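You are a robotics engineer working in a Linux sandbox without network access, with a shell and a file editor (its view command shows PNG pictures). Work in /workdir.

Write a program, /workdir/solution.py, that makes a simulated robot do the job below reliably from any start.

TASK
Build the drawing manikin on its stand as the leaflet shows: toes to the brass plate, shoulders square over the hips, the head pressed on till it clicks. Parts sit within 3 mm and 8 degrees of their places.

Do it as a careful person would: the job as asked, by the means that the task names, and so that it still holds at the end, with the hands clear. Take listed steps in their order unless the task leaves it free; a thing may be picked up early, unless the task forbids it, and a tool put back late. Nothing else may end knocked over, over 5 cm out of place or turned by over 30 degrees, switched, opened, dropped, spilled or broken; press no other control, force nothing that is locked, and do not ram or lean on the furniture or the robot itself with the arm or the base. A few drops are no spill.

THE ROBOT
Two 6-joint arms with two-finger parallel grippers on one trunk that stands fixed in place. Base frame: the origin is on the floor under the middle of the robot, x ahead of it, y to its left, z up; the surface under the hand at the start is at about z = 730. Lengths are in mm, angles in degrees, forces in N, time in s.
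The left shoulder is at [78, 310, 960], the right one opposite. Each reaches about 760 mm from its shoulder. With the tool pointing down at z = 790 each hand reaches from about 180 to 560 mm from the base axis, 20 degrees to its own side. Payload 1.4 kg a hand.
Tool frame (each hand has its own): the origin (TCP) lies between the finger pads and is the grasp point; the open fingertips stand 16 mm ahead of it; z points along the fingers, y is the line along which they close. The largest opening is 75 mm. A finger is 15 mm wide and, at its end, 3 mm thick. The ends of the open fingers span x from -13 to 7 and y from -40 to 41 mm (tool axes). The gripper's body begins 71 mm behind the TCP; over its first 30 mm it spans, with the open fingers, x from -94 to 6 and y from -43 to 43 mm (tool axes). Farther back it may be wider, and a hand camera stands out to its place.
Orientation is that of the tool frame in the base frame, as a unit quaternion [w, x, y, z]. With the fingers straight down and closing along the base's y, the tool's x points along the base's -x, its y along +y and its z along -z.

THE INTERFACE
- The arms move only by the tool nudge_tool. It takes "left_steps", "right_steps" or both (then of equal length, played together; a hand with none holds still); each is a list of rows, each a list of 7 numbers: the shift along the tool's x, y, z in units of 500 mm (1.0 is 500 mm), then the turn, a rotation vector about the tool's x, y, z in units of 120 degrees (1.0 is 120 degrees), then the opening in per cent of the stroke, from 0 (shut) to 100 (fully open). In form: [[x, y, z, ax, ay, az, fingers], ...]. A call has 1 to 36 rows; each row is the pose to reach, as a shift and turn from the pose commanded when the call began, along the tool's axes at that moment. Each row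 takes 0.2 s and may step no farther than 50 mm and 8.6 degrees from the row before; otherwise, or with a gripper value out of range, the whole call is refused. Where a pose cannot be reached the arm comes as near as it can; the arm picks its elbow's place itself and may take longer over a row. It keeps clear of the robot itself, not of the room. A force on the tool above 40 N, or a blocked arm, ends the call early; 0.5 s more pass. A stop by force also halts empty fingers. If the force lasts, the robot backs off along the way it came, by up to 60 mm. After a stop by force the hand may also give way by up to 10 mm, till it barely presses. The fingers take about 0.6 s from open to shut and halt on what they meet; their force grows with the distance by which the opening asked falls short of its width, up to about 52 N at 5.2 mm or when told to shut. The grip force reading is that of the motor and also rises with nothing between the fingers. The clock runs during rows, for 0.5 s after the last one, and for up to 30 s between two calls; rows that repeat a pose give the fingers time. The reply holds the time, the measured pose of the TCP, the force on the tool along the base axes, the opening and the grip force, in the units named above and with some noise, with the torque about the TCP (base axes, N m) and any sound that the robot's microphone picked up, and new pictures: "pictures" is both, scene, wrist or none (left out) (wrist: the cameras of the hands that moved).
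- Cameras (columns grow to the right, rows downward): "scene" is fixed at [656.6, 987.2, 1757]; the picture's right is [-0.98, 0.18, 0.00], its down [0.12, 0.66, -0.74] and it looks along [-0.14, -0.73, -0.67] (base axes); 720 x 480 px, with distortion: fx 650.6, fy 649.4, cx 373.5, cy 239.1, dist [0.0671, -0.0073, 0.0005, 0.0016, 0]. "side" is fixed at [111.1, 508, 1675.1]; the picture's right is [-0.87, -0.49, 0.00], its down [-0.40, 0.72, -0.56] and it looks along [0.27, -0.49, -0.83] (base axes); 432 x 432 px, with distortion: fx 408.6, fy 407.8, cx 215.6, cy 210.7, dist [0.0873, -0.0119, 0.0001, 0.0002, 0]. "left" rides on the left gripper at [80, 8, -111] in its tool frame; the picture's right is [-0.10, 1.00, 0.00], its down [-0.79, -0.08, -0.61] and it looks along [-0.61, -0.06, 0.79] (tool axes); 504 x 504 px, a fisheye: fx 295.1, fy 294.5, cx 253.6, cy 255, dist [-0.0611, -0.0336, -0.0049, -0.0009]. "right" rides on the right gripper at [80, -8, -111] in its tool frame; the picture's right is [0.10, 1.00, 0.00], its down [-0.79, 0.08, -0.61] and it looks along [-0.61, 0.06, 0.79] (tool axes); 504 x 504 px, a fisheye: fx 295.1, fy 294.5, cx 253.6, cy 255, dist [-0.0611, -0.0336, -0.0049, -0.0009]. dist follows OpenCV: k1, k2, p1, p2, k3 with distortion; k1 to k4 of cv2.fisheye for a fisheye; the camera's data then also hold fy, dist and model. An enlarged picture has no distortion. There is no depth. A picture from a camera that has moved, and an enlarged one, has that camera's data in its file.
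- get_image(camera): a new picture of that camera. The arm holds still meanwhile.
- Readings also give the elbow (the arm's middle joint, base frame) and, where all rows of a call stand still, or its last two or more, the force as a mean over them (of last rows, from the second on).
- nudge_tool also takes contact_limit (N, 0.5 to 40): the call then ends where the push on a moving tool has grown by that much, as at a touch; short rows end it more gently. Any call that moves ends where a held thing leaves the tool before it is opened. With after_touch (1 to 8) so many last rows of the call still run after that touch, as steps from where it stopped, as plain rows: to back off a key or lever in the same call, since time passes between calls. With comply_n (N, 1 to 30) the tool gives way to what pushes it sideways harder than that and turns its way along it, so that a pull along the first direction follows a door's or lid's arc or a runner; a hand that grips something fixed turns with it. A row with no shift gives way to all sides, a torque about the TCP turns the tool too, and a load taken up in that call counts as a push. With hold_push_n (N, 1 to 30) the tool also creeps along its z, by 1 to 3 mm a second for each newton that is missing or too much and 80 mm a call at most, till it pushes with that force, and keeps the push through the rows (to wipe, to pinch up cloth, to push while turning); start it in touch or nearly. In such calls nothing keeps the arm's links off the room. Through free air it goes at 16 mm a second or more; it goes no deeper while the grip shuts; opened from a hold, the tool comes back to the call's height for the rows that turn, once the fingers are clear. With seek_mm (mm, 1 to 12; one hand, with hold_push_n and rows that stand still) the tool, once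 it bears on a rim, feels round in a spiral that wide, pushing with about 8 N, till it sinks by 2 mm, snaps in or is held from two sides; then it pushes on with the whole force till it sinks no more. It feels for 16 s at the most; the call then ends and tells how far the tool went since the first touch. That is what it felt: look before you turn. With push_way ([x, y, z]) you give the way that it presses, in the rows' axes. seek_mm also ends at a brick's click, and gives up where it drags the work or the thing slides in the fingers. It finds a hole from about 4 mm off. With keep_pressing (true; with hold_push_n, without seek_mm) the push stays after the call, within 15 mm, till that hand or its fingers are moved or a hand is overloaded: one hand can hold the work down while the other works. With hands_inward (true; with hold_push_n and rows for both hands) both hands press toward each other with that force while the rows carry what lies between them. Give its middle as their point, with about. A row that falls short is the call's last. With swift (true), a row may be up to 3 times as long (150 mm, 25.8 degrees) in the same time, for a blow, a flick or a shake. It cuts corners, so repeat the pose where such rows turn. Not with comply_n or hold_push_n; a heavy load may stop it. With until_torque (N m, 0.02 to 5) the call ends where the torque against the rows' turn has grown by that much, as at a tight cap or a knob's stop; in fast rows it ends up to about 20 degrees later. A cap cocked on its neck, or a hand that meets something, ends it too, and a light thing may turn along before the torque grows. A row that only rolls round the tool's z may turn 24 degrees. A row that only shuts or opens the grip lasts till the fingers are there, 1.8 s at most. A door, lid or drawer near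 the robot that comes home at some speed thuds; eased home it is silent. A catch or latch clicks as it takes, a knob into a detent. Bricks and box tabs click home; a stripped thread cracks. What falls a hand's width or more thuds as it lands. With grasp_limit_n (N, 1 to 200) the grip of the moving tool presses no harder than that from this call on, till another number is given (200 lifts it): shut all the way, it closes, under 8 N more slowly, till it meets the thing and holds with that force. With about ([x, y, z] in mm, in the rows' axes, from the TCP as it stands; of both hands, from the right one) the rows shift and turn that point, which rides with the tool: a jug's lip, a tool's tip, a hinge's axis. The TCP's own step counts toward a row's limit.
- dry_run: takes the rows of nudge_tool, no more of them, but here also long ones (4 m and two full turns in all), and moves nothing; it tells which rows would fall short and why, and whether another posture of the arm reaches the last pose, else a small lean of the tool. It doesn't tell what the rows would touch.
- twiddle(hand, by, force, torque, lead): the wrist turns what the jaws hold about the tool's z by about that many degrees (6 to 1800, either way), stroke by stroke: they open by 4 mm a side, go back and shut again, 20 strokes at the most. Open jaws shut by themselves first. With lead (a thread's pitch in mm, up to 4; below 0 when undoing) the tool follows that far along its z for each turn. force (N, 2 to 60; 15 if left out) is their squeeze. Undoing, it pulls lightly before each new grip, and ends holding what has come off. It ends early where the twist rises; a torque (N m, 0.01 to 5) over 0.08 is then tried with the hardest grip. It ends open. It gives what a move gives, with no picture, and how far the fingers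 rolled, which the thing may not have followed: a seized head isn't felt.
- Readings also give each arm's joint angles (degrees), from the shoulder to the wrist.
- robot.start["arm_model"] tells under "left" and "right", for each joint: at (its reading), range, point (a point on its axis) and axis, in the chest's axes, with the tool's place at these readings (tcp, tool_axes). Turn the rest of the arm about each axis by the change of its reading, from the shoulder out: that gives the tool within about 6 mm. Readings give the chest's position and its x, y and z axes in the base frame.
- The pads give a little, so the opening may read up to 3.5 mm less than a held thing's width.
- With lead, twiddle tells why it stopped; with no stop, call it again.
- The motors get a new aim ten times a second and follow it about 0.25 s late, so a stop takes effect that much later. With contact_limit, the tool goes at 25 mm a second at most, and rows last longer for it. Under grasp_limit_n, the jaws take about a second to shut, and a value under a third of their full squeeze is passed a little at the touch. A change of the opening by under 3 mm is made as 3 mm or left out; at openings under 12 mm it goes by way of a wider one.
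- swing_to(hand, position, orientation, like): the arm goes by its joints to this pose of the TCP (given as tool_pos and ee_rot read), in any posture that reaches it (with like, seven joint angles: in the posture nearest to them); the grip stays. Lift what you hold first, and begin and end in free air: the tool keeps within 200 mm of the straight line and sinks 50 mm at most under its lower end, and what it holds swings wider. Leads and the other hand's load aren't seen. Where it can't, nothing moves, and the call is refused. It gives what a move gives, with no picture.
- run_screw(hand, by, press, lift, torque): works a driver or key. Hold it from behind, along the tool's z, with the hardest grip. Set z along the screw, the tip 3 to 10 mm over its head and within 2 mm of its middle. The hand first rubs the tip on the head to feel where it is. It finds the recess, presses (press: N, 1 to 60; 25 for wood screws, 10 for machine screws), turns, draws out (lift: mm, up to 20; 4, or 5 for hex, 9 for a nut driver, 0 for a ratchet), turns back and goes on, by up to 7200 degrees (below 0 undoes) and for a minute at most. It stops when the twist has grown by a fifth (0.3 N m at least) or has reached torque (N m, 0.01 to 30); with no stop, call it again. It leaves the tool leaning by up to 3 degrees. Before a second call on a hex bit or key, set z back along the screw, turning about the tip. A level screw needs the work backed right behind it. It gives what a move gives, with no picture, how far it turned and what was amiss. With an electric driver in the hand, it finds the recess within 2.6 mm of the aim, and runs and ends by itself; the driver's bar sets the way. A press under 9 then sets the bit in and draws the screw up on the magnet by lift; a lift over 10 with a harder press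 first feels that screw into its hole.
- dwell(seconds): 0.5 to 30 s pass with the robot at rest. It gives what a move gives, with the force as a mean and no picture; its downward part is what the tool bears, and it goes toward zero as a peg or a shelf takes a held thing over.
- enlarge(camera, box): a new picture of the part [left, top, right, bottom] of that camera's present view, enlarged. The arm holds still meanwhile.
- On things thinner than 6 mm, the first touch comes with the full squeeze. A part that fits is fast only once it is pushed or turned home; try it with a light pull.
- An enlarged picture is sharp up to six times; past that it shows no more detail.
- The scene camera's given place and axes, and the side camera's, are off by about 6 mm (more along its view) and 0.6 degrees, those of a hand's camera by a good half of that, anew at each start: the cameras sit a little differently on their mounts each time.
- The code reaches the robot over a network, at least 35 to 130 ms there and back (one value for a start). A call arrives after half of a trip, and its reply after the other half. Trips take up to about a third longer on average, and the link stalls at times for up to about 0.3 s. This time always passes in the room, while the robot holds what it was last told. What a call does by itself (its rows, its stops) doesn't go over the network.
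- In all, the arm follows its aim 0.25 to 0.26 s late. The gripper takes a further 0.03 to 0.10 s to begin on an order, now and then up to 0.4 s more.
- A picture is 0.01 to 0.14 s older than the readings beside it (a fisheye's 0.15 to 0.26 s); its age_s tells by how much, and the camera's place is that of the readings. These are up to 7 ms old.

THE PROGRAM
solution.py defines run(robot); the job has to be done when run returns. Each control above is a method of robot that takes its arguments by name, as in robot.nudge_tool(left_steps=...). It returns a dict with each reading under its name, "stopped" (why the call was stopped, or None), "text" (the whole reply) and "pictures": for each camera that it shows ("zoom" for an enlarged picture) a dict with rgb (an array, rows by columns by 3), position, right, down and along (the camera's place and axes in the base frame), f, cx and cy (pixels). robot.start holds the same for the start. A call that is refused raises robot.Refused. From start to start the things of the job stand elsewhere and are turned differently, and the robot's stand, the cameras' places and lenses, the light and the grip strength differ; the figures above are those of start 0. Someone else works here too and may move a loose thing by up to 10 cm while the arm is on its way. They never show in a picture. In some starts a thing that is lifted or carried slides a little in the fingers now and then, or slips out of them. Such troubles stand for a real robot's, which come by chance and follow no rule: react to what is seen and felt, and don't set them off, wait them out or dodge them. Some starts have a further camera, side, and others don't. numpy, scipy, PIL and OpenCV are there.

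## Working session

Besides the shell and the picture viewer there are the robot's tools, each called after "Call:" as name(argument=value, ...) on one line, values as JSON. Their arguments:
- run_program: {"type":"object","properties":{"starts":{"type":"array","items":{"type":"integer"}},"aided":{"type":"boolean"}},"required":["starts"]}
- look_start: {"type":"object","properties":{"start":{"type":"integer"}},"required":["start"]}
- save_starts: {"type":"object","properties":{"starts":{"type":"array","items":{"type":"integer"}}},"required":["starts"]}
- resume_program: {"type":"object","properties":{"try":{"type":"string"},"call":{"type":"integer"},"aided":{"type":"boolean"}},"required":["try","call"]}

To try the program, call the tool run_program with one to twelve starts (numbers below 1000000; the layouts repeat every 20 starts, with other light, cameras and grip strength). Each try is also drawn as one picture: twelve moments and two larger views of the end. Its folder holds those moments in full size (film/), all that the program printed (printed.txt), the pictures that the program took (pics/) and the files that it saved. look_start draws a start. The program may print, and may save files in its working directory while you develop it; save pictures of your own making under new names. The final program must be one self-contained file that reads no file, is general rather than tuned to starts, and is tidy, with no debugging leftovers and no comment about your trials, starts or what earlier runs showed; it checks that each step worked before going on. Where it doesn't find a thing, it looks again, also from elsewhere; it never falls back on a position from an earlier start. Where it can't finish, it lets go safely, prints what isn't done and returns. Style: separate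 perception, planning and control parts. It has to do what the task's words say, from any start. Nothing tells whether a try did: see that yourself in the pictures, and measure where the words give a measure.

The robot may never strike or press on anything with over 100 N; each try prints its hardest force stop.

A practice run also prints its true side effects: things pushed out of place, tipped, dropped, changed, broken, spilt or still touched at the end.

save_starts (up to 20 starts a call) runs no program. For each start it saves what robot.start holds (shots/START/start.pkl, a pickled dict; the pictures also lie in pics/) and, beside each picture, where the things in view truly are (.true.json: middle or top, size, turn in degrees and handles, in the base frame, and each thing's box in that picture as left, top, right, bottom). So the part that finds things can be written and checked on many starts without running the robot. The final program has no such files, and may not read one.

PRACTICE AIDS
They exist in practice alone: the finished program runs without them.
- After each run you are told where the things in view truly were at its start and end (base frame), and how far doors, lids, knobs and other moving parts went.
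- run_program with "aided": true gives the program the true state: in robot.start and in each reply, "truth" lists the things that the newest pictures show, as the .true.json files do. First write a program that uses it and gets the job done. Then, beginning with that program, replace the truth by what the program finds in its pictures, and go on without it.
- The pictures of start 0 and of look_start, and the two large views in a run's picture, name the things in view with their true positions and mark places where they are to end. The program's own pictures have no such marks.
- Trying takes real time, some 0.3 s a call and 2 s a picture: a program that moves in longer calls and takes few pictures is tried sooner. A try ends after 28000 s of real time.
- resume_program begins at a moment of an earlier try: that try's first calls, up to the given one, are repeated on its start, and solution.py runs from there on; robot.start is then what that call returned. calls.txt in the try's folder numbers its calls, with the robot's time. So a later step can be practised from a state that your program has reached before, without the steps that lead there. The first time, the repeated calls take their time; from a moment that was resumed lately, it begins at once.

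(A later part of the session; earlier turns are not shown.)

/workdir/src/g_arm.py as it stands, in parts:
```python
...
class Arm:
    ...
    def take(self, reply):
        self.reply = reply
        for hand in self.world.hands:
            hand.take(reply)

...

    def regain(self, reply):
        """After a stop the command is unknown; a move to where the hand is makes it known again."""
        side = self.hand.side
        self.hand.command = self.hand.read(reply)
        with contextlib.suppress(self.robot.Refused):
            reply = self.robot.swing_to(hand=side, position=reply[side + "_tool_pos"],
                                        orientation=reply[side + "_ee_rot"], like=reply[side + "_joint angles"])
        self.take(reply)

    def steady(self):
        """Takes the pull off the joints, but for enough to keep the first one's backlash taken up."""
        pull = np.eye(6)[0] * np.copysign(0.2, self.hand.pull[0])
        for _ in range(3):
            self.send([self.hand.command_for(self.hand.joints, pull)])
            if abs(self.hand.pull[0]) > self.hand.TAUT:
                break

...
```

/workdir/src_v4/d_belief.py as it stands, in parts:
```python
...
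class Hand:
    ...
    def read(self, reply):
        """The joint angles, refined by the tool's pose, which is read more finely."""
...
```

```bash
cd /workdir && cat src/c_vision.py; cat devlib.py devrun.py x9.py x12.py dev.py
```

```text
# ======================================================================================
# Perception 1: finding the outlines of known shapes in a picture.
# ======================================================================================


def chroma(rgb):
    """How warm and how red a colour is, whatever its brightness."""
    log = np.log(rgb + 4)
    return np.stack([log[..., 0] - log[..., 2], log[..., 0] - log[..., 1]], -1)


def sample(image, uv):
    flat = np.ascontiguousarray(uv.reshape(len(uv), -1, 2), np.float32)
    out = cv2.remap(image, flat, None, cv2.INTER_LINEAR, borderMode=cv2.BORDER_REPLICATE)
    return out.reshape(uv.shape[:-1] + image.shape[2:])


def camera_frame(picture):
    T = frame(picture["position"])
    T[:3, :3] = Rotation.from_matrix(np.c_[picture["right"], picture["down"], picture["along"]]).as_matrix()
    return T


class Lens:
    def __init__(self, picture):
        self.focal = np.array([picture["f"], picture.get("fy", picture["f"])])
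        self.centre = np.array([picture["cx"], picture["cy"]])
        self.fisheye = np.asarray(picture["dist"]) if picture.get("model") == "fisheye" else None
        self.size = np.array(picture["rgb"].shape[1::-1])

    def bend(self, angle):
        return angle * np.polyval(np.r_[self.fisheye[::-1], 1], angle ** 2)

    def project(self, points):
        """Pixels of points in the camera's frame."""
        if self.fisheye is None:
            flat = points[..., :2] / np.maximum(points[..., 2:], 1e-3)
        else:
            off = np.maximum(norm(points[..., :2]), 1e-9)
            flat = points[..., :2] * (self.bend(np.minimum(np.arctan2(off, points[..., 2]), 1.25)) / off)[..., None]
        return flat * self.focal + self.centre

    def ray(self, uv):
        """The direction in which a pixel looks."""
        flat = (uv - self.centre) / self.focal
        if self.fisheye is not None:
            angles = np.linspace(0, 1.25, 100)
            flat = unit(flat) * np.tan(np.interp(norm(flat), self.bend(angles), angles))
        return np.r_[flat, 1]

    def sees(self, uv, margin=4):
        inside = ((uv > margin) & (uv < self.size - 1 - margin)).all(-1)
        if self.fisheye is not None:
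            inside &= norm(uv - self.centre) < 0.92 * self.focal[0] - margin
        return inside


class View:
    """A picture, the camera that took it, and how much each pixel looks like each material."""

    def __init__(self, picture, camera, grey):
        self.lens, self.camera = Lens(picture), camera
        self.rgb = cv2.GaussianBlur(picture["rgb"].astype(np.float32), (0, 0), 0.7)
        smooth = cv2.GaussianBlur(self.rgb, (0, 0), 0.8)
        warm, red = np.moveaxis(chroma(smooth) - np.float32(grey), -1, 0)
        hue = red - 0.39 * warm
        self.looks = {
            WOOD: ramp(warm, 0.18, 0.45) * ramp(hue, 0.13, 0.06) * ramp(hue, -0.17, -0.11),
            WALNUT: ramp(warm, 0.0, 0.2) * ramp(hue - 0.04 * warm, -0.01, 0.04),
            BRASS: ramp(warm, 0.3, 0.5) * ramp(hue, -0.02, -0.1),
            DARK: -1.5 * np.log(np.minimum(smooth.mean(-1), 130) + 4),
        }


class Contour:
    """Points of one body's visible outline, in its own frame and in the picture, with outward normals."""

    def __init__(self, view, body, material, point, uv, normal):
        self.view, self.body = view, body
        self.material, self.point, self.uv, self.normal = material, point, uv, normal

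    def motion(self):
        """The points' pixels now, and how far they go along their normals as the body moves."""
        T = inv(self.view.camera.pose) @ self.body.pose
        seen = apply(T, self.point)
        uv = self.view.lens.project(seen)
        slope = np.stack([((self.view.lens.project(seen + d) - uv) * self.normal).sum(1)
                          for d in np.eye(3) * 0.01], 1) / 0.01 @ T[:3, :3]
        return uv, np.c_[slope, np.cross(self.point, slope) * RAD]

    def best_shift(self, reach):
        """The shift in the picture that lays the outline best on the edges of its materials."""
        pick = np.linspace(0, len(self.uv) - 1, min(len(self.uv), 200)).astype(int)
        material, uv, normal = self.material[pick], self.uv[pick], self.normal[pick]
        step = max(1.5, reach / 14)
        ticks = np.arange(-np.ceil(reach / step), np.ceil(reach / step) + 1) * step
        shifts = np.stack(np.meshgrid(ticks, ticks), -1).reshape(-1, 2)
        score = np.zeros(len(shifts))
        gap = 1.5 + step
        for kind in set(material) & set(self.view.looks):
            image = cv2.GaussianBlur(self.view.looks[kind], (0, 0), 0.5 * step)
            rows = material == kind
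            at = uv[rows, None] + shifts
            edge = sample(image, at - gap * normal[rows, None]) - sample(image, at + gap * normal[rows, None])
            score += (edge * self.view.lens.sees(at, 0)).sum(0)
        score = (score + 1) * (1 - 0.2 * (norm(shifts) / reach) ** 2)
        return shifts[score.argmax()]

    def seek(self, reach, shift=(0, 0)):
        """Finds where along each normal the material ends, and how clear that edge is (0 to 1)."""
        view, normal, half = self.view, self.normal, 4
        steps = np.arange(-reach - half, reach + half + 1)
        line = (self.uv + shift)[:, None] + steps[None, :, None] * normal[:, None]
        lines = [line + side * (normal[:, ::-1] * [1, -1])[:, None] for side in (-1.2, 0, 1.2)]
        colour = sum(sample(view.rgb, part) for part in lines) / 3
        look = np.zeros(colour.shape[:2])
        for kind in set(self.material) & set(view.looks):
            rows = self.material == kind
            look[rows] = sum(sample(view.looks[kind], part[rows]) for part in lines) / 3
        width = 2 * reach + 1
        inside = sum(look[:, i:i + width] for i in range(half - 1)) / (half - 1)
        outside = sum(look[:, i:i + width] for i in range(half + 2, 2 * half + 1)) / (half - 1)
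        shade = ramp(colour.mean(-1), 42, 24)
        inside = np.maximum(inside, 0.42 * shade[:, 1:1 + width])
        inside[self.material == STEEL] = 0.42
        jump = norm(colour[:, half + 1:half + 1 + width] - colour[:, half - 1:half - 1 + width])
        jump /= jump.max(1, keepdims=True) + 1e-6
        offsets = steps[half:-half]
        best = ((inside - outside) * (0.5 + 0.5 * jump) * (1 - 0.3 * (offsets / (reach + 1)) ** 2)).argmax(1)
        rows = np.arange(len(best))
        near = colour[rows[:, None], best[:, None] + np.arange(2 * half + 1)]
        contrast = near[:, -2:].mean(1) - near[:, :2].mean(1)
        slope = np.maximum((np.diff(near, axis=1) * unit(contrast)[:, None]).sum(-1), 0) ** 2
        fine = slope @ (np.arange(2 * half) - half + 0.5) / (slope.sum(1) + 1e-9)
        self.reach = reach
        self.merged = (np.minimum(inside, outside)[:, reach] > 0.5) | (shade.min(1) > 0.5)
        self.edge = self.uv + shift + (offsets[best] + fine)[:, None] * normal
        self.clear = (ramp((inside - outside)[rows, best], 0.25, 0.6) * ramp(norm(contrast), 5, 14)
                      * view.lens.sees(self.edge))


def hull(uv):
    return cv2.convexHull(np.round(uv * 8).astype(np.int32))


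def paint(view, bodies):
    """What each pixel should show (8 times the body's index plus the material, or -1), and about how far off.

    Pins and the stand count as farther than they are, and the grippers as nearer, to be hidden or hide in doubt.
    """
    lens = view.lens
    labels = np.full(lens.size[::-1], -1, np.int16)
    depths = np.full(lens.size[::-1], 1e6, np.float32)
    cells = []
    for index, body in enumerate(bodies):
        points = apply(inv(view.camera.pose) @ body.pose, body.shape.points)
        uv = np.clip(lens.project(points), -2e4, 2e4)
        ahead = points[:, 2] > 0.2 * norm(points)
        if not ahead.any() or (uv[ahead].max(0) < 0).any() or (uv[ahead].min(0) > lens.size).any():
            continue
        for start, stop, material in body.shape.cells:
            if ahead[start:stop].all():
                depth = norm(points[start:stop].mean(0)) + {WALNUT: 90, STEEL: 30, DARK: -22}.get(material, 0)
                cells.append((depth, index * 8 + material, hull(uv[start:stop])))
    for depth, label, corners in sorted(cells, key=lambda cell: -cell[0]):
        cv2.fillConvexPoly(labels, corners, label, shift=3)
        cv2.fillConvexPoly(depths, corners, float(depth), shift=3)
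    return labels, depths


def contours(view, bodies, wanted, spacing=4.0):
    """The outlines of the wanted bodies, less what is hidden or stands before the same material."""
    lens = view.lens
    labels, depths = paint(view, bodies)
    fringe = cv2.dilate(np.uint8(labels % 8 == DARK), np.ones((int(lens.focal[0] / 30) | 1,) * 2, np.uint8))
    found = []
    for index in np.flatnonzero(np.bincount(labels[labels >= 0] // 8)):
        body = bodies[index]
        if body not in wanted:
            continue
        material, point, at, normal = rim(body.shape, inv(view.camera.pose) @ body.pose, lens, spacing)
        inner, outer, farther = (tuple(np.clip(np.round(at + step * normal), 0, lens.size - 1).astype(int).T[::-1])
                                 for step in (-1.5, 2.5, 5))
        keep = lens.sees(at, 6) & (labels[inner] == index * 8 + material) & ((material != STEEL) | (fringe[inner] == 0))
        for beyond in (outer, farther):
            keep &= (depths[beyond] > depths[inner]) & ((labels[beyond] < 0) | (labels[beyond] % 8 != material))
        keep &= (labels[outer] // 8 != index) | (material == BRASS) | (material == STEEL)
        if keep.sum() >= 6:
            found.append(Contour(view, body, material[keep], point[keep], at[keep], normal[keep]))
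    return found


def rim(shape, T, lens, spacing):
    """Evenly spaced points on the edges at which a shape turns away from the camera."""
    points = apply(T, shape.points)
    uv, ahead = np.clip(lens.project(points), -2e4, 2e4), points[:, 2] > 0.2 * norm(points)
    facing = ((origin(inv(T)) - shape.centres) * shape.normals).sum(1) > 0
    edge = np.flatnonzero((facing[shape.sides[:, 0]] != facing[shape.sides[:, 1]]) & ahead[shape.edges].all(1))
    ends = shape.edges[edge]
    length = np.minimum(norm(uv[ends[:, 1]] - uv[ends[:, 0]]), 1500) + 1e-6
    total = np.cumsum(length)
    spots = np.arange(spacing / 2, length.sum(), spacing)
    which = np.minimum(np.searchsorted(total, spots), len(edge) - 1)
    share = (1 - (total[which] - spots) / length[which])[:, None]
    edge, ends = edge[which], ends[which]
    start, stop = shape.points[ends[:, 0]], shape.points[ends[:, 1]]
    point = start + (stop - start) * share
    at = lens.project(apply(T, point))
    normal = unit(lens.project(apply(T, point + 0.01 * (stop - start))) - at)[:, ::-1] * [1, -1]
    outward = lens.project(apply(T, point + 0.1 * shape.normals[shape.sides[edge]].sum(1))) - at
    return shape.materials[edge], point, at, normal * np.sign((normal * outward).sum(1))[:, None]


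PLACES=[(SHIN,555,136),(THIGH,555,199),(UPPER_ARM,455,136),(FOREARM,455,201),(HAND,455,266),(HIPS,555,276),(WAIST,373,171),(SHIN,555,-94),(THIGH,555,-157),(UPPER_ARM,455,-94),(FOREARM,455,-159),(HAND,455,-224),(CHEST,555,-264),(HEAD,373,-129),(STAND,520,21)]
def overlay(view,found,scale=2,gain=1.3):
    im=cv2.resize(np.clip(view.rgb[:,:,::-1]*gain,0,255).astype(np.uint8),None,fx=scale,fy=scale,interpolation=cv2.INTER_CUBIC)
    for c in found:
        if c.view is not view: continue
        uv=c.motion()[0]
        for u,cl,off in zip(uv,c.clear,c.offset):
            col=(0,0,255) if cl<.3 else (0,255,255) if abs(off)>1.5 else (0,255,0)
            cv2.circle(im,tuple(np.round(((u+.5)*scale-.5)*8).astype(int)),9,col,-1,cv2.LINE_AA,3)
    return im
def known(W):
    W.board.rest=moved(Z,742); W.belief.fade(W.board,[0,0,2,0,0,0])
    for k,x,y in PLACES: W.add(k,frame((x,y,0)),2*ON_BOARD)
    W.low=np.array([373,-264.]); W.high=np.array([555,276.])
    return W.parts
def angles(T):
    z=T[:3,2]; return round(np.degrees(np.arctan2(z[1],z[0]))),round(np.degrees(np.arccos(-z[2])))
FOUNDC=[]
_match=match
def match(found): FOUNDC.extend(found); return _match(found)
_fit0=Belief.fit
def _fit1(self,*a,**k):
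    FOUNDC.clear(); r=_fit0(self,*a,**k); self.found=list(FOUNDC); return r
Belief.fit=_fit1
import pickle,time,os,traceback,builtins
np.set_printoptions(precision=2,suppress=True,linewidth=250)
DEV=dict(n=0,world=None,t=0,W=[],L=[],t0=time.time())
def log(*a):
    with open('log.txt','a') as f: builtins.print(*a,file=f)
_fit=Belief.fit; _view=Hand.view; _take=Arm.take; _winit=World.__init__
def winit(self,start): DEV['world']=self; _winit(self,start)
World.__init__=winit
def view(self,picture):
    v=_view(self,picture); v.picture=picture; v.side=self.side; return v
Hand.view=view
def take(self,reply):
    DEV['last']=reply; DEV['t']=reply.get('time_s',DEV.get('t')); s=self.hand.side
    if reply.get('stopped'): log('   STOPPED',DEV['t'],reply['stopped'])
    for l in reply.get('text','').splitlines():
        if 'reach' in l or not l.strip().startswith(('left','right','time_s','chest','head pan','stops so')): log('   TEXT',DEV['t'],l[:250])
    r=_take(self,reply)
    DEV['W'].append((DEV['t'],s,self.hand.joints,self.hand.pull,reply[s+'_wrist_force'],reply[s+'_ft_torque'],self.hand.width))
    return r
Arm.take=take
def fit(self,views,wanted,*a,**k):
    if DEV.get('quiet'): return _fit(self,views,wanted,*a,**k)
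    n=DEV['n']=DEV['n']+1; self.found=None
    os.makedirs('d',exist_ok=True)
    pics=[dict(v.picture,rgb=cv2.imencode('.png',v.picture['rgb'])[1],side=v.side) for v in views]
    before=devstate(DEV['world']); idx=[self.nodes.index(w) for w in wanted]
    m=_fit(self,views,wanted,*a,**k)
    pickle.dump((before,idx,pics,devstate(DEV['world'])),open(f'd/{n:03d}.pkl','wb'))
    cv2.imwrite(f'd/{n:03d}.jpg',np.hstack([overlay(v,self.found,1.5) for v in views]),[cv2.IMWRITE_JPEG_QUALITY,85])
    DEV['m']=m
    log(f"      fit {n} t={DEV.get('t')}",' '.join(f"{getattr(getattr(b,'kind',0),'name','f')}:{x:.2f}" for b,x in m.items() if x>.15))
    return m
Belief.fit=fit
def devstate(W):
    B=W.belief; ix=lambda n:None if n is None or n not in B.nodes else B.nodes.index(n)
    return dict(state=B.state.copy(),spread=B.spread.astype(np.float32),nodes=[(ix(n.parent),n.rest,n.span,getattr(getattr(n,'kind',0),'name',None),getattr(n,'joints',None),n.pose) for n in B.nodes],hands=[(h.width,ix(h.held),h.grey) for h in W.hands],low=W.low,high=W.high,pegs=W.pegs)
class Spy:
    def __init__(s,r): s.r=r; s.start=r.start; s.Refused=r.Refused
    def __getattr__(s,n):
        f=getattr(s.r,n)
        def g(**k):
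            t=time.time(); r=f(**k); e=DEV.setdefault('T',{}).setdefault(n,[0,0]); e[0]+=1; e[1]+=time.time()-t; DEV['calls']=DEV.get('calls',0)+1
            if r.get('truth'): DEV['truth']=r['truth']
            return r
        return g
def truth(part):
    t=DEV.get('truth') or []
    if isinstance(t,dict): t=t.get('things',t)
    t=[x for x in t if x['name'].endswith('manikin '+part.kind.name)]
    if not t: return ''
    x=min(t,key=lambda x:norm(x['centre']-apply(part.pose,part.shape.middle))); return (x['centre'],x['yaw'],x['tilt'])
def wrapm(cls,name,fmt):
    f=getattr(cls,name,None)
    if f is None: return
    def g(self,*a,**k):
        try: r=f(self,*a,**k)
        except Exception as e:
            log(f'  !{name}',type(e).__name__,e); raise
        log(f'  {name}',f"t={DEV['t']} c={DEV.get('calls')}",*fmt(self,r,*a,**k)); return r
    setattr(cls,name,g)
F=lambda h:DEV['last'][h.side+'_wrist_force']
def savew(): pickle.dump((DEV['W'],DEV['L']),open('W.pkl','wb'))
wrapm(Eyes,'measure_at',lambda s,r,slot,part,*a:(slot.name,r,'gap',round(r[2]-slot.pin,1),'m',round(DEV['m'][part],2),'lean',(origin(slot.target())-origin(slot.ideal())).round(1),'own',s.belief.state[part.span].round(1),truth(part)))
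wrapm(Builder,'take_hold',lambda s,r,h,part,w:(h.side,'width',h.width,w,DEV['last'][h.side+'_finger_force']))
wrapm(Builder,'pick',lambda s,r,h,part,st:(angles(st.grasp),'off',origin(inv(st.grasp)@inv(part.pose)@h.tool.pose),'inhand',s.belief.state[part.span],'m',round(DEV['m'][part],2),truth(part)))
wrapm(Builder,'bring',lambda s,r,h,slot:(angles(r.grasp),round(r.cost,1),h.joints.round(0),'watch',angles(s.world.other(h).tool.pose)))
wrapm(Builder,'fill',lambda s,r,slot:('=====',slot.name,'real',round(time.time()-DEV['t0']),'cpu',round(time.process_time()),savew()))
for n in ('fetch','mount','recover','engage','lower','set_down','put_away'): wrapm(Builder,n,lambda *a,**k:())
wrapm(Eyes,'survey',lambda s,r,*a,**k:([k.name for k in s.missing()],'board',origin(s.world.board.pose)[2].round(1),[(p.kind.name,*origin(p.pose).round().astype(int)[:2].tolist(),round(heading(p.pose))) for p in s.world.parts if p.parent is s.world.board]))
wrapm(Eyes,'identify',lambda s,r,h,kinds,pts,f:(pts.mean(0).round(),' '.join(f'{k.name}:{x:.2f}' for x,k,_ in DEV['g'][:3]),len(s.world.parts)))
_guesses=Search.guesses
def guesses(self,*a,**k): DEV['g']=_guesses(self,*a,**k); return DEV['g']
Search.guesses=guesses
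wrapm(Arm,'creep',lambda s,r,p,g,*a,**k:(g-apply(s.hand.tool.pose,p),))
wrapm(Arm,'press',lambda s,r,t,p,f:(f,F(s.hand),r[s.hand.side+'_ft_torque'],apply(s.hand.tool.pose,p),s.hand.pull))
_follow=Arm.follow
def follow(self,postures,spacing=26):
    j0=self.hand.joints; lead=self.lead.copy(); r=_follow(self,postures,spacing)
    DEV['L'].append((DEV['t'],self.hand.side,j0,np.array(postures),self.hand.joints,lead,spacing,False,self.hand.linkage.load(self.hand.joints)))
    return r
Arm.follow=follow
wrapm(Builder,'let_go',lambda s,r,h,slot,*a:('IDEAL',slot.name,[(x.name[:7],twist(inv(x.ideal())@(x.part or s.part).pose).round(1).tolist()) for x in s.slots if x is slot or (x.part and x.name in('hips','chest'))]))
wrapm(Eyes,'inspect',lambda s,r,*a:([x.name for x in r],[angles(h.tool.pose) for h in s.world.hands]))
_regain=Arm.regain
def regain(self,reply):
    log('   STOPPED',reply['time_s'],reply['stopped'],reply[self.hand.side+'_gripper_width'],[l for l in reply['text'].splitlines() if 'heard' in l or 'reach' in l]); return _regain(self,reply)
Arm.regain=regain
_rec=recognise
def recognise(*a,**k):
    DEV['quiet']=1; r=_rec(*a,**k); DEV['quiet']=0; return r
_run=run
def run(robot):
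    try: _run(Spy(robot))
    except Exception: print(traceback.format_exc()[-600:]); log(traceback.format_exc())
    savew()
_pf=plan_fetching
def plan_fetching(world,part,slot):
    t=time.process_time(); h,s,pose=_pf(world,part,slot)
    log('  PLAN',slot.name,origin(part.pose).round(),'tilt',round(tilt(part.pose)),h.side,angles(s.grasp),round(s.cost,1),None if pose is None else (origin(pose).round(),round(tilt(pose))),round(time.process_time()-t)); return h,s,pose

_bring=Builder.bring
def bring(self,hand,slot):
    if 'rng' not in DEV:
        seed=int(abs(self.arms[hand].robot.start['left_tool_pos'][0]*10)); DEV['rng']=np.random.default_rng(seed)
        DEV['drops']=set(DEV['rng'].choice(14,3,replace=False).tolist()); log('DROPS',DEV['drops'])
    n=self.slots.index(slot); rng=DEV['rng']
    if n in DEV['drops']:
        DEV['drops'].remove(n); arm=self.arms[hand]
        arm.slide(frame(rng.uniform(-1,1,3)*[15,15,10]+[0,0,10])@hand.tool.pose)
        log('DROP',slot.name,apply(hand.held.pose,hand.held.shape.middle).round())
        arm.fingers=min(100.,(hand.width+8)/.75); arm.send([hand.command]*5); arm.fingers=0.
        raise Trouble('dropped on purpose')
    return _bring(self,hand,slot)
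Builder.bring=bring
import glob,pickle,os,sys,json,time,copy
for f in sorted(glob.glob('/workdir/src/*.py')): exec(compile(open(f).read(),f,'exec'))
from mont import mont
np.set_printoptions(precision=2,suppress=True,linewidth=200)
exec(open('/workdir/devlib.py').read())
KINDS={k.name:k for k in (STAND,SHIN,THIGH,HIPS,WAIST,CHEST,HEAD,UPPER_ARM,FOREARM,HAND)}
_starts={}
def load(f,after=True):
    before,idx,pics,aft=pickle.load(open(f,'rb')); S=aft if after else before
    sf=os.path.dirname(f)+'/../start.pkl'
    if not os.path.exists(sf): sf=f"shots/{int(f.split('_start')[1].split('/')[0])%20}/start.pkl"
    if sf not in _starts: _starts[sf]=pickle.load(open(sf,'rb'))
    W=World(_starts[sf]); B=W.belief
    for n in S['nodes'][len(B.nodes):]:
        p=Part(KINDS[n[3]],None,n[1]); B.nodes.append(p); W.parts.append(p)
    for node,n in zip(B.nodes,S['nodes']):
        node.parent=None if n[0] is None else B.nodes[n[0]]; node.rest=n[1]; node.span=n[2]
        if n[4] is not None: node.joints=n[4]
    B.state=S['state'].copy(); B.spread=S['spread'].astype(float); B.refresh()
    for h,(w,held,g) in zip(W.hands,S['hands']): h.width=w; h.held=None if held is None else B.nodes[held]; h.grey=g
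    W.pegs=S.get('pegs',W.pegs); W.low=S.get('low',np.array([373,-264.])); W.high=S.get('high',np.array([555,276.]))
    V=[]
    for p in pics:
        p=dict(p,rgb=cv2.imdecode(p['rgb'],1)); v=W.hands[p['side']=='right'].view(p); v.side=p['side']; V.append(v)
    return W,V,[B.nodes[i] for i in idx]
```

```bash
cd /workdir && cp -r src src_v5 && python3 - <<'E'
import re
s=open('src/g_arm.py').read()
old=s[s.index('    def regain(self, reply):'):s.index('    def steady(self):')]
new='''    def regain(self, reply):
        """After a stop the commands of both arms are unknown; a move to where a hand is makes its own known again."""
        for hand in self.world.hands:
            side, hand.command = hand.side, hand.read(reply)
            with contextlib.suppress(self.robot.Refused):
                reply = self.robot.swing_to(hand=side, position=reply[side + "_tool_pos"],
                                            orientation=reply[side + "_ee_rot"], like=reply[side + "_joint angles"])
        self.take(reply)

'''
open('src/g_arm.py','w').write(s.replace(old,new))
E
ls runs | tail -15; for s in 11 5 8; do echo "=== $s"; cat runs/033_start$s/printed.txt; done; grep -v "fit \|creep\|measure_at" runs/033_start11/log.txt | cut -c1-260 | tail -60
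```

```text
030_start26
031_start26
032_start26
033_start0
033_start1
033_start10
033_start11
033_start2
033_start3
033_start4
033_start5
033_start6
033_start7
033_start8
033_start9
=== 11
left thigh: dropped on purpose
left thigh: the left hand finds no clear way
left thigh: the left hand finds no clear way
left thigh: the left arm was stopped: out of reach
left thigh: the left arm was stopped: out of reach
left thigh: the left arm was stopped: out of reach
Stopped: the left thigh could not be put on.
Not done: left thigh, hips, waist, chest, head, right upper arm, left upper arm, right forearm, left forearm, right hand, left hand
=== 5
left shin: dropped on purpose
left shin: no shin is to be seen
left shin: no hand can take the shin as it lies
left shin: no shin is to be seen
left shin: no shin is to be seen
left shin: no shin is to be seen
Stopped: the left shin could not be put on.
Not done: left shin, right thigh, left thigh, hips, waist, chest, head, right upper arm, left upper arm, right forearm, left forearm, right hand, left hand
=== 8
right shin: dropped on purpose
chest: dropped on purpose
head: dropped on purpose
head: no hand can take the head as it lies
head: no hand can take the head as it lies
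head: the right arm was stopped: stopped in row 6 (right hand): the held thing left the tool; the commanded pose is now the measured one
head: no hand can take the head as it lies
head: no hand can take the head as it lies
Stopped: the head could not be put on.
Not done: head, right upper arm, left upper arm, right forearm, left forearm, right hand, left hand
  pick t=722.1 c=245 (-15, 50) off [ 0.12 -0.39 -0.7 ] inhand [ 0.38 -0.88  0.25 -1.18  0.72  0.  ] m 0.99 
  fetch t=722.1 c=245
  bring t=731.1 c=248 (-44, 50) 0.4 [ 27.  22. 101.   5.  75. -15.] watch (45, 49)
  engage t=938.7 c=320
  lower t=943.0 c=326
  let_go t=945.1 c=329 IDEAL right thigh [('right t', [0.5, -0.3, 0.0, 0.1, 0.2, 1.5])]
  mount t=945.1 c=329
  fill t=956.4 c=332 ===== right thigh real 707 cpu 72 None
  PLAN left thigh [ 549. -156.  742.] tilt 0 right (15, 50) 0.2 None 6
  take_hold t=1006.9 c=350 right width 25.1 27 38.2
  pick t=1009.3 c=352 (15, 50) off [-0.25 -0.16 -1.51] inhand [ 0.74  0.45  0.03  0.22 -0.34  0.  ] m 0.99 
  fetch t=1009.3 c=352
DROP left thigh [ 546. -155.  844.]
  !mount Trouble dropped on purpose
  recover t=1022.0 c=358
  identify t=1028.8 c=363 [ 508. -156.  762.] upper arm:0.52 hand:0.52 forearm:0.48 14
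  identify t=1042.3 c=368 [ 477. -146.  805.] thigh:0.52 upper arm:0.52 upper arm:0.50 14
  identify t=1052.8 c=371 [568. 441. 757.] thigh:0.44 thigh:0.44 head:0.35 14
  identify t=1061.1 c=374 [ 524. -156.  757.] thigh:0.54 thigh:0.52 upper arm:0.48 15
  survey t=1070.9 c=376 [] board 742.8 [('forearm', 447, 203, 0), ('waist', 365, 172, 0), ('hips', 546, 279, 0), ('hand', 446, 268, 1), ('stand', 513, 23, 1), ('head', 368, -128, 0), ('hand', 451, -222, 1), ('chest', 551, -261, 1), ('forearm', 450, -157, 0), (
  PLAN left thigh [ 540. -154.  754.] tilt 85 right (0, 75) 0.2 (array([420., -33., 753.]), 87) 64
  take_hold t=1133.3 c=393 right width 25.5 27 38.5
  pick t=1135.7 c=395 (0, 75) off [ 0.14 -0.19 -0.72] inhand [ 0.03  1.02  0.06  1.28 -0.15  0.  ] m 0.88 
  set_down t=1157.8 c=405
  take_hold t=1186.5 c=416 right width 25.1 27 38.1
  pick t=1188.8 c=418 (0, 50) off [ 0.57 -0.26 -2.14] inhand [ 1.09 -0.88 -0.41 -1.26 -0.09  0.  ] m 0.99 
  fetch t=1188.8 c=418
  !bring Trouble the left hand finds no clear way
  !mount Trouble the left hand finds no clear way
  recover t=1192.6 c=421
  !bring Trouble the left hand finds no clear way
  !mount Trouble the left hand finds no clear way
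  recover t=1196.4 c=424
  set_down t=1222.6 c=434
  put_away t=1222.6 c=434
  recover t=1228.8 c=438
  identify t=1231.3 c=441 [393.  -2. 806.] thigh:0.72 thigh:0.42 head:0.42 15
  survey t=1243.8 c=443 [] board 743.5 [('forearm', 447, 204, 0), ('waist', 365, 173, 0), ('hips', 546, 280, 0), ('hand', 446, 269, 1), ('stand', 514, 25, 1), ('head', 369, -127, 0), ('hand', 452, -221, 1), ('chest', 552, -259, 1), ('forearm', 451, -156, 0), (
  PLAN left thigh [392.  -0. 744.] tilt 0 right (60, 50) 0.6 None 22
  take_hold t=1280.7 c=453 right width 24.7 27 38.8
  pick t=1283.1 c=455 (60, 50) off [-1.41 -0.26 -0.95] inhand [ 0.8   0.79  0.05  0.21 -0.85  0.  ] m 1.0 
  fetch t=1283.1 c=455
   STOPPED 1287.3 None 47.9 ['left hand out of reach, approached as far as the arm can: row 13 (row 13: the arm would meet the other arm; short by 15.0 mm and 0.0 degrees)']
   TEXT 1287.3 left hand out of reach, approached as far as the arm can: row 13 (row 13: the arm would meet the other arm; short by 15.0 mm and 0.0 degrees)
  !bring Trouble the left arm was stopped: out of reach
  !mount Trouble the left arm was stopped: out of reach
  recover t=1292.5 c=459
   STOPPED 1296.7 None 47.9 ['left hand out of reach, approached as far as the arm can: row 13 (row 13: the arm would meet the other arm; short by 28.0 mm and 0.0 degrees)']
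   TEXT 1296.7 left hand out of reach, approached as far as the arm can: row 13 (row 13: the arm would meet the other arm; short by 28.0 mm and 0.0 degrees)
  !bring Trouble the left arm was stopped: out of reach
  !mount Trouble the left arm was stopped: out of reach
  recover t=1302.1 c=463
   STOPPED 1306.2 None 47.9 ['left hand out of reach, approached as far as the arm can: row 13 (row 13: the arm would meet the other arm; short by 22.0 mm and 0.0 degrees)']
   TEXT 1306.2 left hand out of reach, approached as far as the arm can: row 13 (row 13: the arm would meet the other arm; short by 22.0 mm and 0.0 degrees)
  !bring Trouble the left arm was stopped: out of reach
  !mount Trouble the left arm was stopped: out of reach
  !fill Trouble the left thigh could not be put on
  recover t=1311.7 c=467
  set_down t=1333.9 c=477
  put_away t=1333.9 c=477
```

```bash
cd /workdir && for d in runs/0[12][0-9]_start* runs/03[0-3]_start*; do echo "$d: $(grep -v 'dropped on purpose' $d/printed.txt | cut -c1-110 | tr '\n' '|' | cut -c1-330)"; done | tail -75
```

```text
runs/010_start1:    fit 1 t=None {'f': 1.0}|   fit 2 t=None {'f': 0.77}|   KEYS nudge_tool ['stopped', 'text', 'time_s', 'chest position', 'chest axes', 'head pan, tilt', 'truth', 'p|   KEYS get_image ['stopped', 'text', 'taken', 'truth', 'pictures'] False False|   fit 3 t=3.3 {'shin': 0.96, 'thigh': 0.94, 'upper arm': 0.83, 'forearm': 0.38, 'ha
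runs/011_start1: 
runs/012_start1: 
runs/013_start1: left [1.59 0.09 0.  ] t 68 res 0.18 [-0.31 -0.18 -0.01] seen [-0.23 -0.03 -0.02]|left [ 0.06 -1.07 -4.  ] t 121 res 0.17 [ 0.02 -0.25 -0.05] seen [ 0.37 -0.3   0.31]|left [-3.46  1.17  0.  ] t 88 res 0.16 [-0.03 -0.07  0.07] seen [-0.29 -0.06 -0.21]|left [ 2.57  2.21 -4.  ] t 124 res 0.12 [ 0.18  0.21 -0.15] seen [ 0.3   0.15 -0
runs/013_start2: left [1.59 0.09 0.  ] t 42 res 0.19 [-0.17  0.03 -0.05] seen [-0.1  -0.18 -0.35]|left [ 0.06 -1.07 -4.  ] t 81 res 0.19 [0.2  0.16 0.05] seen [0.39 0.32 0.13]|left [-3.46  1.17  0.  ] t 108 res 0.14 [-0.09 -0.09 -0.22] seen [-0.16 -0.08 -0.34]|left [ 2.57  2.21 -4.  ] t 93 res 0.1 [ 0.05 -0.03  0.04] seen [0.11 0.11 0.01]|   sli
runs/014_start1:  arm.slide(self.tool_for(hand, slot, slot.pin + 5), 6)|    ~~~~~~~~~^^^^^^^^^^^^^^^^^^^^^^^^^^^^^^^^^^^^^^^^^^^^|  File "solution.py", line 1128, in slide|    return self.follow(self.postures(between(tool, goal, np.arange(1, count + 1) / count)), spacing)|                       ~~~~~~~~~~~~~^^^^^^^^^^^^^^^^^^^^^^^^^^^^^^^^^^^^^^
runs/014_start2: re_at(slot, part, self.world.hands, LET_GO * 0.5)|           ~~~~~~~~~~~~~~~^^^^^^^^^^^^^^^^^^^^^^^^^^^^^^^^^^^^^^^^^^^^|  File "solution.py", line 1403, in g|    try: r=f(self,*a,**k)|           ~^^^^^^^^^^^^^|  File "solution.py", line 1218, in measure_at|    self.measure(part, hands, doubt, below)|    ~~~~~~~~~~~~^^^^^^^^^^^^
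runs/014_start3:  arm.slide(self.tool_for(hand, slot, slot.pin + 5), 6)|    ~~~~~~~~~^^^^^^^^^^^^^^^^^^^^^^^^^^^^^^^^^^^^^^^^^^^^|  File "solution.py", line 1128, in slide|    return self.follow(self.postures(between(tool, goal, np.arange(1, count + 1) / count)), spacing)|                       ~~~~~~~~~~~~~^^^^^^^^^^^^^^^^^^^^^^^^^^^^^^^^^^^^^^
runs/015_start1: a): self.last=part; return _pick(self,h,part,*a)|                                                     ~~~~~^^^^^^^^^^^^^^^^|  File "solution.py", line 1441, in g|    try: r=f(self,*a,**k)|           ~^^^^^^^^^^^^^|  File "solution.py", line 1280, in pick|    self.measure(part, [hand], ON_BOARD * 2)|    ~~~~~~~~~~~~^^^^^^^^^^^^^^
runs/015_start2:  (most recent call last):|  File "solution.py", line 1475, in run|    for slot in b.slots: b.fill(slot)|                         ~~~~~~^^^^^^|  File "solution.py", line 1441, in g|    try: r=f(self,*a,**k)|           ~^^^^^^^^^^^^^|  File "solution.py", line 1361, in fill|    self.engage(hand, slot)|    ~~~~~~~~~~~^^^^^^^^^^^^| 
runs/015_start3: l_for(hand, slot.target(), slot.pin + 5), 6)|    ~~~~~~~~~^^^^^^^^^^^^^^^^^^^^^^^^^^^^^^^^^^^^^^^^^^^^^^^^^^^^^|  File "solution.py", line 1165, in slide|    return self.follow(self.postures(between(tool, goal, np.arange(1, count + 1) / count)), spacing)|                       ~~~~~~~~~~~~~^^^^^^^^^^^^^^^^^^^^^^^^^^^^^^^^^^^^^^^
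runs/015_start4: a): self.last=part; return _pick(self,h,part,*a)|                                                     ~~~~~^^^^^^^^^^^^^^^^|  File "solution.py", line 1441, in g|    try: r=f(self,*a,**k)|           ~^^^^^^^^^^^^^|  File "solution.py", line 1280, in pick|    self.measure(part, [hand], ON_BOARD * 2)|    ~~~~~~~~~~~~^^^^^^^^^^^^^^
runs/015_start5: ce.way) @ hand.tool.pose)|    ~~~~~~~~~~~~~~~~~~~~~^^^^^^^^^^^^^^^^^^^^^^^^^^^^^^^^^^^^^^^^^^^^^^^^^^^^^^^^^^^^|  File "solution.py", line 1165, in slide|    return self.follow(self.postures(between(tool, goal, np.arange(1, count + 1) / count)), spacing)|                       ~~~~~~~~~~~~~^^^^^^^^^^^^^^^^^^^^^^^^^^^^^^^^^^^^^^^
runs/015_start6: self.last=part; return _pick(self,h,part,*a)|                                                     ~~~~~^^^^^^^^^^^^^^^^|  File "solution.py", line 1441, in g|    try: r=f(self,*a,**k)|           ~^^^^^^^^^^^^^|  File "solution.py", line 1284, in pick|    self.measure(part, [hand], ON_BOARD * 0.5)|    ~~~~~~~~~~~~^^^^^^^^^^^^^^^^
runs/016_start2: 
runs/017_start2: 
runs/018_start2: 
runs/019_start0: 
runs/019_start10: 
runs/019_start11: 
runs/019_start7: 
runs/019_start8: 
runs/019_start9: 
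runs/020_start10: 
runs/020_start11: right shin: no hand can take the shin to its place|left hand: the left hand does not go onto its pin|left hand: the left hand does not go onto its pin|left hand: the left hand does not go onto its pin|left hand: the right arm was stopped: stopped in row 30 (right hand): the held thing left the tool; the comman|left hand: no hand
runs/020_start12: right shin: no hand can take the shin to its place|
runs/020_start13: hips: the left arm was stopped: stopped in row 8 (left hand): the held thing left the tool; the commanded pose|waist: the waist is not where it was|head: the right arm was stopped: stopped in row 5 (right hand): the arm was blocked; the commanded pose is now|head: the manikin is pushed aside|head: the manikin is pushed aside|hea
runs/020_start14: head: the right hand cannot set the head down as it holds it|head: the right hand cannot set the head down as it holds it|head: the right hand cannot set the head down as it holds it|head: the right hand cannot set the head down as it holds it|head: the right hand cannot set the head down as it holds it|Stopped: the head could n
runs/020_start15: right shin: no hand can take the shin to its place|
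runs/020_start16: head: the right arm was stopped: stopped in row 5 (right hand): the arm was blocked; the commanded pose is now|head: the manikin is pushed aside|head: the manikin is pushed aside|head: the manikin is pushed aside|head: the manikin is pushed aside|Stopped: the head could not be put on.|
runs/020_start17: head: the right arm was stopped: stopped in row 5 (right hand): the arm was blocked; the commanded pose is now|head: the right arm was stopped: stopped in row 5 (right hand): the arm was blocked; the commanded pose is now|head: the head does not go onto its pin|head: the right arm was stopped: stopped in row 4 (right hand): the 
runs/020_start18: right hand: the right hand does not go onto its pin|right hand: the right hand does not go onto its pin|right hand: the right hand does not go onto its pin|right hand: the left arm was stopped: stopped in row 1 (left hand): the held thing left the tool; the commande|right hand: no hand can take the hand to its place|Stopped: the
runs/020_start7: right hand: the right hand does not go onto its pin|left hand: the right hand cannot set the hand down as it holds it|left hand: the right hand cannot set the hand down as it holds it|left hand: the right hand cannot set the hand down as it holds it|left hand: the right hand cannot set the hand down as it holds it|left hand: the
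runs/020_start8: waist: the fingers do not come to stand around the waist|
runs/020_start9: right shin: no hand can take the shin to its place|
runs/021_start0: every row is in reach|
runs/022_start0: 
runs/023_start0: 
runs/023_start7: 
runs/024_start0: 
runs/025_start0: 
runs/025_start11: 
runs/025_start7: 
runs/026_start19: The manikin is built.|
runs/026_start20: The manikin is built.|
runs/026_start21: The manikin is built.|
runs/026_start22: The manikin is built.|
runs/026_start23: hips: the hips is not where it was|hips: no hand can take the hips as it lies|hips: no hand can take the hips as it lies|hips: no hand can take the hips as it lies|hips: no hand can take the hips as it lies|hips: no hand can take the hips as it lies|Stopped: the hips could not be put on.|Not done: hips, waist, chest, head, right
runs/026_start24: The manikin is built.|
runs/026_start25: The manikin is built.|
runs/026_start26: waist: the waist is not where it was|waist: the waist is not where it was|waist: the fingers do not come to stand around the waist|waist: the fingers do not come to stand around the waist|waist: the waist is not where it was|waist: the waist is not where it was|Stopped: the waist could not be put on.|Not done: waist, chest, head
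runs/026_start27: The manikin is built.|
runs/026_start28: The manikin is built.|
runs/026_start29: The manikin is built.|
runs/026_start30: The manikin is built.|
runs/027_start26: 
runs/028_start26: 
runs/029_start23: The manikin is built.|
runs/029_start26: hips: the left arm was stopped: out of reach|hips: the left arm was stopped: out of reach|hips: the left arm was stopped: out of reach|The manikin is built.|
runs/030_start26: time_s: 1478.0|left_tool_pos: [492.4, 30.2, 983.2]|left_ee_rot: [0.293, 0.663, 0.633, -0.272]|left_wrist_force: [1.8, 0.2, 0.9]|left_ft_torque: [-0.02, 0.02, -0.02]|left_gripper_width: 36.4|left_finger_force: 39.5|left_joint angles: [22.5, 38.5, 0.0, 58.4, 60.0, 47.7, -61.2]|left_elbow: [230.1, 228.9, 1167.0]|right_tool_pos: [36
runs/031_start26: 
runs/032_start26: time_s: 1480.9|left_tool_pos: [510.0, 21.4, 977.4]|left_ee_rot: [0.278, 0.664, 0.65, -0.246]|left_wrist_force: [-11.3, 5.0, -4.2]|left_ft_torque: [-0.11, -0.08, -0.07]|left_gripper_width: 36.4|left_finger_force: 39.5|left_joint angles: [23.9, 45.5, 0.0, 46.5, 64.9, 52.1, -59.4]|left_elbow: [250.1, 215.9, 1145.0]|left hand out of
runs/033_start0: The manikin is built.|
runs/033_start1: The manikin is built.|
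runs/033_start10: right forearm: the left hand finds no clear way|The manikin is built.|
runs/033_start11: left thigh: the left hand finds no clear way|left thigh: the left hand finds no clear way|left thigh: the left arm was stopped: out of reach|left thigh: the left arm was stopped: out of reach|left thigh: the left arm was stopped: out of reach|Stopped: the left thigh could not be put on.|Not done: left thigh, hips, waist, chest, 
runs/033_start2: hips: the hips is not where it was|hips: the hips is not where it was|The manikin is built.|
runs/033_start3: waist: the waist is not where it was|The manikin is built.|
runs/033_start4: The manikin is built.|
runs/033_start5: left shin: no shin is to be seen|left shin: no hand can take the shin as it lies|left shin: no shin is to be seen|left shin: no shin is to be seen|left shin: no shin is to be seen|Stopped: the left shin could not be put on.|Not done: left shin, right thigh, left thigh, hips, waist, chest, head, right upper arm, left upper arm, r
runs/033_start6: left thigh: the right arm was stopped: stopped in row 2 (right hand): the held thing left the tool; the comman|hips: the fingers do not come to stand around the hips|hips: the left arm was stopped: stopped in row 2 (left hand): the force on the tool passed its limit at 40 N (|hips: the left arm was stopped: stopped in row 6 (lef
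runs/033_start7: right forearm: the left hand finds no clear way|left forearm: the fingers do not come to stand around the forearm|The manikin is built.|
runs/033_start8: head: no hand can take the head as it lies|head: no hand can take the head as it lies|head: the right arm was stopped: stopped in row 6 (right hand): the held thing left the tool; the commanded po|head: no hand can take the head as it lies|head: no hand can take the head as it lies|Stopped: the head could not be put on.|Not done
runs/033_start9: The manikin is built.|
```

```bash
cd /workdir && grep -v "fit \|creep\|measure_at" runs/033_start8/log.txt | cut -c1-300 | sed -n '/DROP head/,$p' | head -50; echo; grep -v "fit \|creep\|measure_at" runs/033_start5/log.txt | cut -c1-200 | sed -n '/DROP left/,$p' | head -40
```

```text
DROP head [ 387. -135.  822.]
  !mount Trouble dropped on purpose
  recover t=2132.8 c=704
  identify t=2141.8 c=709 [ 418. -124.  755.] head:0.75 waist:0.58 head:0.55 15
  survey t=2149.8 c=711 [] board 740.1 [('stand', 525, 22, 1), ('hand', 458, 266, 2), ('forearm', 458, 201, 0), ('upper arm', 459, 136, 0), ('upper arm', 461, -94, 0), ('hand', 462, -223, 3), ('forearm', 462, -159, 0), ('head', 394, -121, 11)]
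  !fetch Trouble no hand can take the head as it lies
  recover t=2176.2 c=713
  identify t=2184.8 c=718 [ 418. -124.  755.] head:0.74 waist:0.59 head:0.55 15
  survey t=2192.1 c=720 [] board 740.0 [('stand', 525, 22, 1), ('hand', 458, 266, 2), ('forearm', 458, 201, 0), ('upper arm', 459, 136, 0), ('upper arm', 461, -94, 0), ('hand', 462, -224, 3), ('forearm', 461, -159, 0), ('head', 394, -121, 11)]
  !fetch Trouble no hand can take the head as it lies
  recover t=2216.5 c=722
  put_away t=2216.5 c=722
  recover t=2222.7 c=726
  identify t=2229.9 c=731 [ 418. -124.  755.] head:0.73 waist:0.58 head:0.54 15
  survey t=2237.8 c=733 [] board 740.0 [('stand', 525, 21, 1), ('hand', 458, 266, 2), ('forearm', 458, 201, 0), ('upper arm', 459, 136, 0), ('upper arm', 461, -94, 0), ('hand', 462, -224, 3), ('forearm', 461, -159, 0), ('head', 394, -121, -30)]
  PLAN head [ 394. -121.  754.] tilt 89 right (15, 105) 6.8 (array([399., -23., 752.]), 83) 19
  take_hold t=2750.3 c=840 right width 29.3 32 32.3
   STOPPED 2752.6 stopped in row 6 (right hand): the held thing left the tool; the commanded pose is now the measured one 0.0 []
  !pick Trouble the right arm was stopped: stopped in row 6 (right hand): the held thing left the tool; the commanded pose is now the measured one
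  !fetch Trouble the right arm was stopped: stopped in row 6 (right hand): the held thing left the tool; the commanded pose is now the measured one
  recover t=2764.0 c=847
  identify t=2771.3 c=852 [ 431. -124.  755.] head:0.79 waist:0.58 head:0.55 15
  survey t=2778.8 c=854 [] board 740.2 [('stand', 525, 22, 1), ('hand', 458, 266, 2), ('forearm', 459, 201, 0), ('upper arm', 459, 136, 0), ('upper arm', 461, -94, 0), ('hand', 462, -223, 3), ('forearm', 462, -159, 0), ('head', 407, -122, 4)]
  !fetch Trouble no hand can take the head as it lies
  recover t=2802.9 c=856
  identify t=2809.6 c=861 [ 431. -124.  755.] head:0.80 waist:0.58 head:0.55 15
  survey t=2817.4 c=863 [] board 740.2 [('stand', 525, 22, 1), ('hand', 458, 266, 2), ('forearm', 459, 201, 0), ('upper arm', 459, 136, 0), ('upper arm', 461, -94, 0), ('hand', 462, -224, 3), ('forearm', 462, -159, 0), ('head', 407, -122, 4)]
  !fetch Trouble no hand can take the head as it lies
  !fill Trouble the head could not be put on
  recover t=2842.2 c=865
  put_away t=2842.2 c=865

DROP left shin [540. -99. 844.]
  !mount Trouble dropped on purpose
  recover t=510.7 c=167
  identify t=520.3 c=172 [ 545. -126.  750.] forearm:0.53 hand:0.51 hand:0.51 14
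  identify t=520.3 c=173 [ 583. -181.  750.] hand:0.44 forearm:0.41 waist:0.39 14
  identify t=544.2 c=180 [568. 509. 758.] thigh:0.45 thigh:0.41 head:0.38 14
  identify t=552.4 c=183 [ 572. -170.  753.] shin:0.43 forearm:0.40 upper arm:0.39 14
  identify t=558.5 c=186 [568. 488. 758.] thigh:0.50 thigh:0.49 forearm:0.40 14
  identify t=568.8 c=189 [ 546. -124.  750.] hand:0.54 forearm:0.51 hand:0.44 14
  identify t=568.8 c=190 [ 572. -166.  751.] forearm:0.46 upper arm:0.44 shin:0.41 14
   STOPPED 584.7 None 22.0 ['right hand out of reach, approached as far as the arm can: row 10 (row 10: the arm would meet the other arm; short by 15.0 mm and 0.0 degrees)']
  identify t=588.8 c=197 [566. 440. 757.] thigh:0.52 thigh:0.52 hand:0.45 14
  identify t=588.8 c=198 [568. 488. 757.] thigh:0.52 thigh:0.52 forearm:0.42 14
  identify t=605.0 c=201 [ 536. -127.  750.] forearm:0.47 hand:0.43 hand:0.43 14
  identify t=605.0 c=202 [ 571. -167.  750.] forearm:0.45 upper arm:0.44 forearm:0.42 14
  survey t=614.5 c=204 ['shin'] board 743.6 [('upper arm', 446, 139, 0), ('hand', 445, 269, 1), ('forearm', 446, 204, 0), ('waist', 364, 174, 0), ('thigh', 546, 202, 0), ('hips', 545, 279, 0), ('stand
  !fetch Trouble no shin is to be seen
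  recover t=617.6 c=206
  identify t=650.0 c=217 [569. 486. 757.] thigh:0.45 thigh:0.44 upper arm:0.32 14
  identify t=658.3 c=220 [ 574. -168.  752.] shin:0.45 forearm:0.40 upper arm:0.39 15
  survey t=667.7 c=222 [] board 743.5 [('upper arm', 446, 139, 0), ('hand', 446, 269, 1), ('forearm', 446, 204, 0), ('waist', 364, 174, 0), ('thigh', 546, 202, 0), ('hips', 545, 280, 0), ('stand', 512
  !fetch Trouble no hand can take the shin as it lies
  recover t=700.6 c=224
  put_away t=700.6 c=224
  recover t=707.0 c=228
  identify t=716.4 c=233 [ 583. -179.  750.] hand:0.44 forearm:0.41 waist:0.39 14
  identify t=742.0 c=240 [569. 488. 757.] thigh:0.46 thigh:0.43 forearm:0.33 14
  identify t=742.0 c=241 [568. 441. 757.] thigh:0.46 thigh:0.45 head:0.37 14
  identify t=753.5 c=244 [ 562. -159.  754.] shin:0.45 forearm:0.40 forearm:0.37 14
  identify t=760.4 c=247 [569. 489. 757.] thigh:0.50 thigh:0.49 forearm:0.40 14
  identify t=773.5 c=250 [ 546. -124.  750.] hand:0.53 forearm:0.50 hand:0.44 14
  identify t=773.5 c=251 [ 570. -167.  750.] forearm:0.45 upper arm:0.43 shin:0.41 14
   STOPPED 790.1 None 22.0 ['right hand out of reach, approached as far as the arm can: row 10 (row 10: the arm would meet the other arm; short by 15.0 mm and 0.0 degrees)']
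  identify t=794.2 c=258 [568. 490. 757.] thigh:0.52 thigh:0.52 forearm:0.42 14
  identify t=809.7 c=261 [ 537. -127.  750.] forearm:0.48 hand:0.43 hand:0.42 14
  identify t=809.7 c=262 [ 564. -159.  754.] forearm:0.44 shin:0.42 shin:0.42 14
  survey t=819.1 c=264 ['shin'] board 743.4 [('upper arm', 447, 139, 0), ('hand', 446, 270, 1), ('forearm', 446, 204, 0), ('waist', 364, 174, 0), ('thigh', 546, 203, 0), ('hips', 546, 280, 0), ('stand
  !fetch Trouble no shin is to be seen
  recover t=822.1 c=266
  identify t=849.9 c=277 [570. 488. 757.] thigh:0.45 thigh:0.44 upper arm:0.31 14
```

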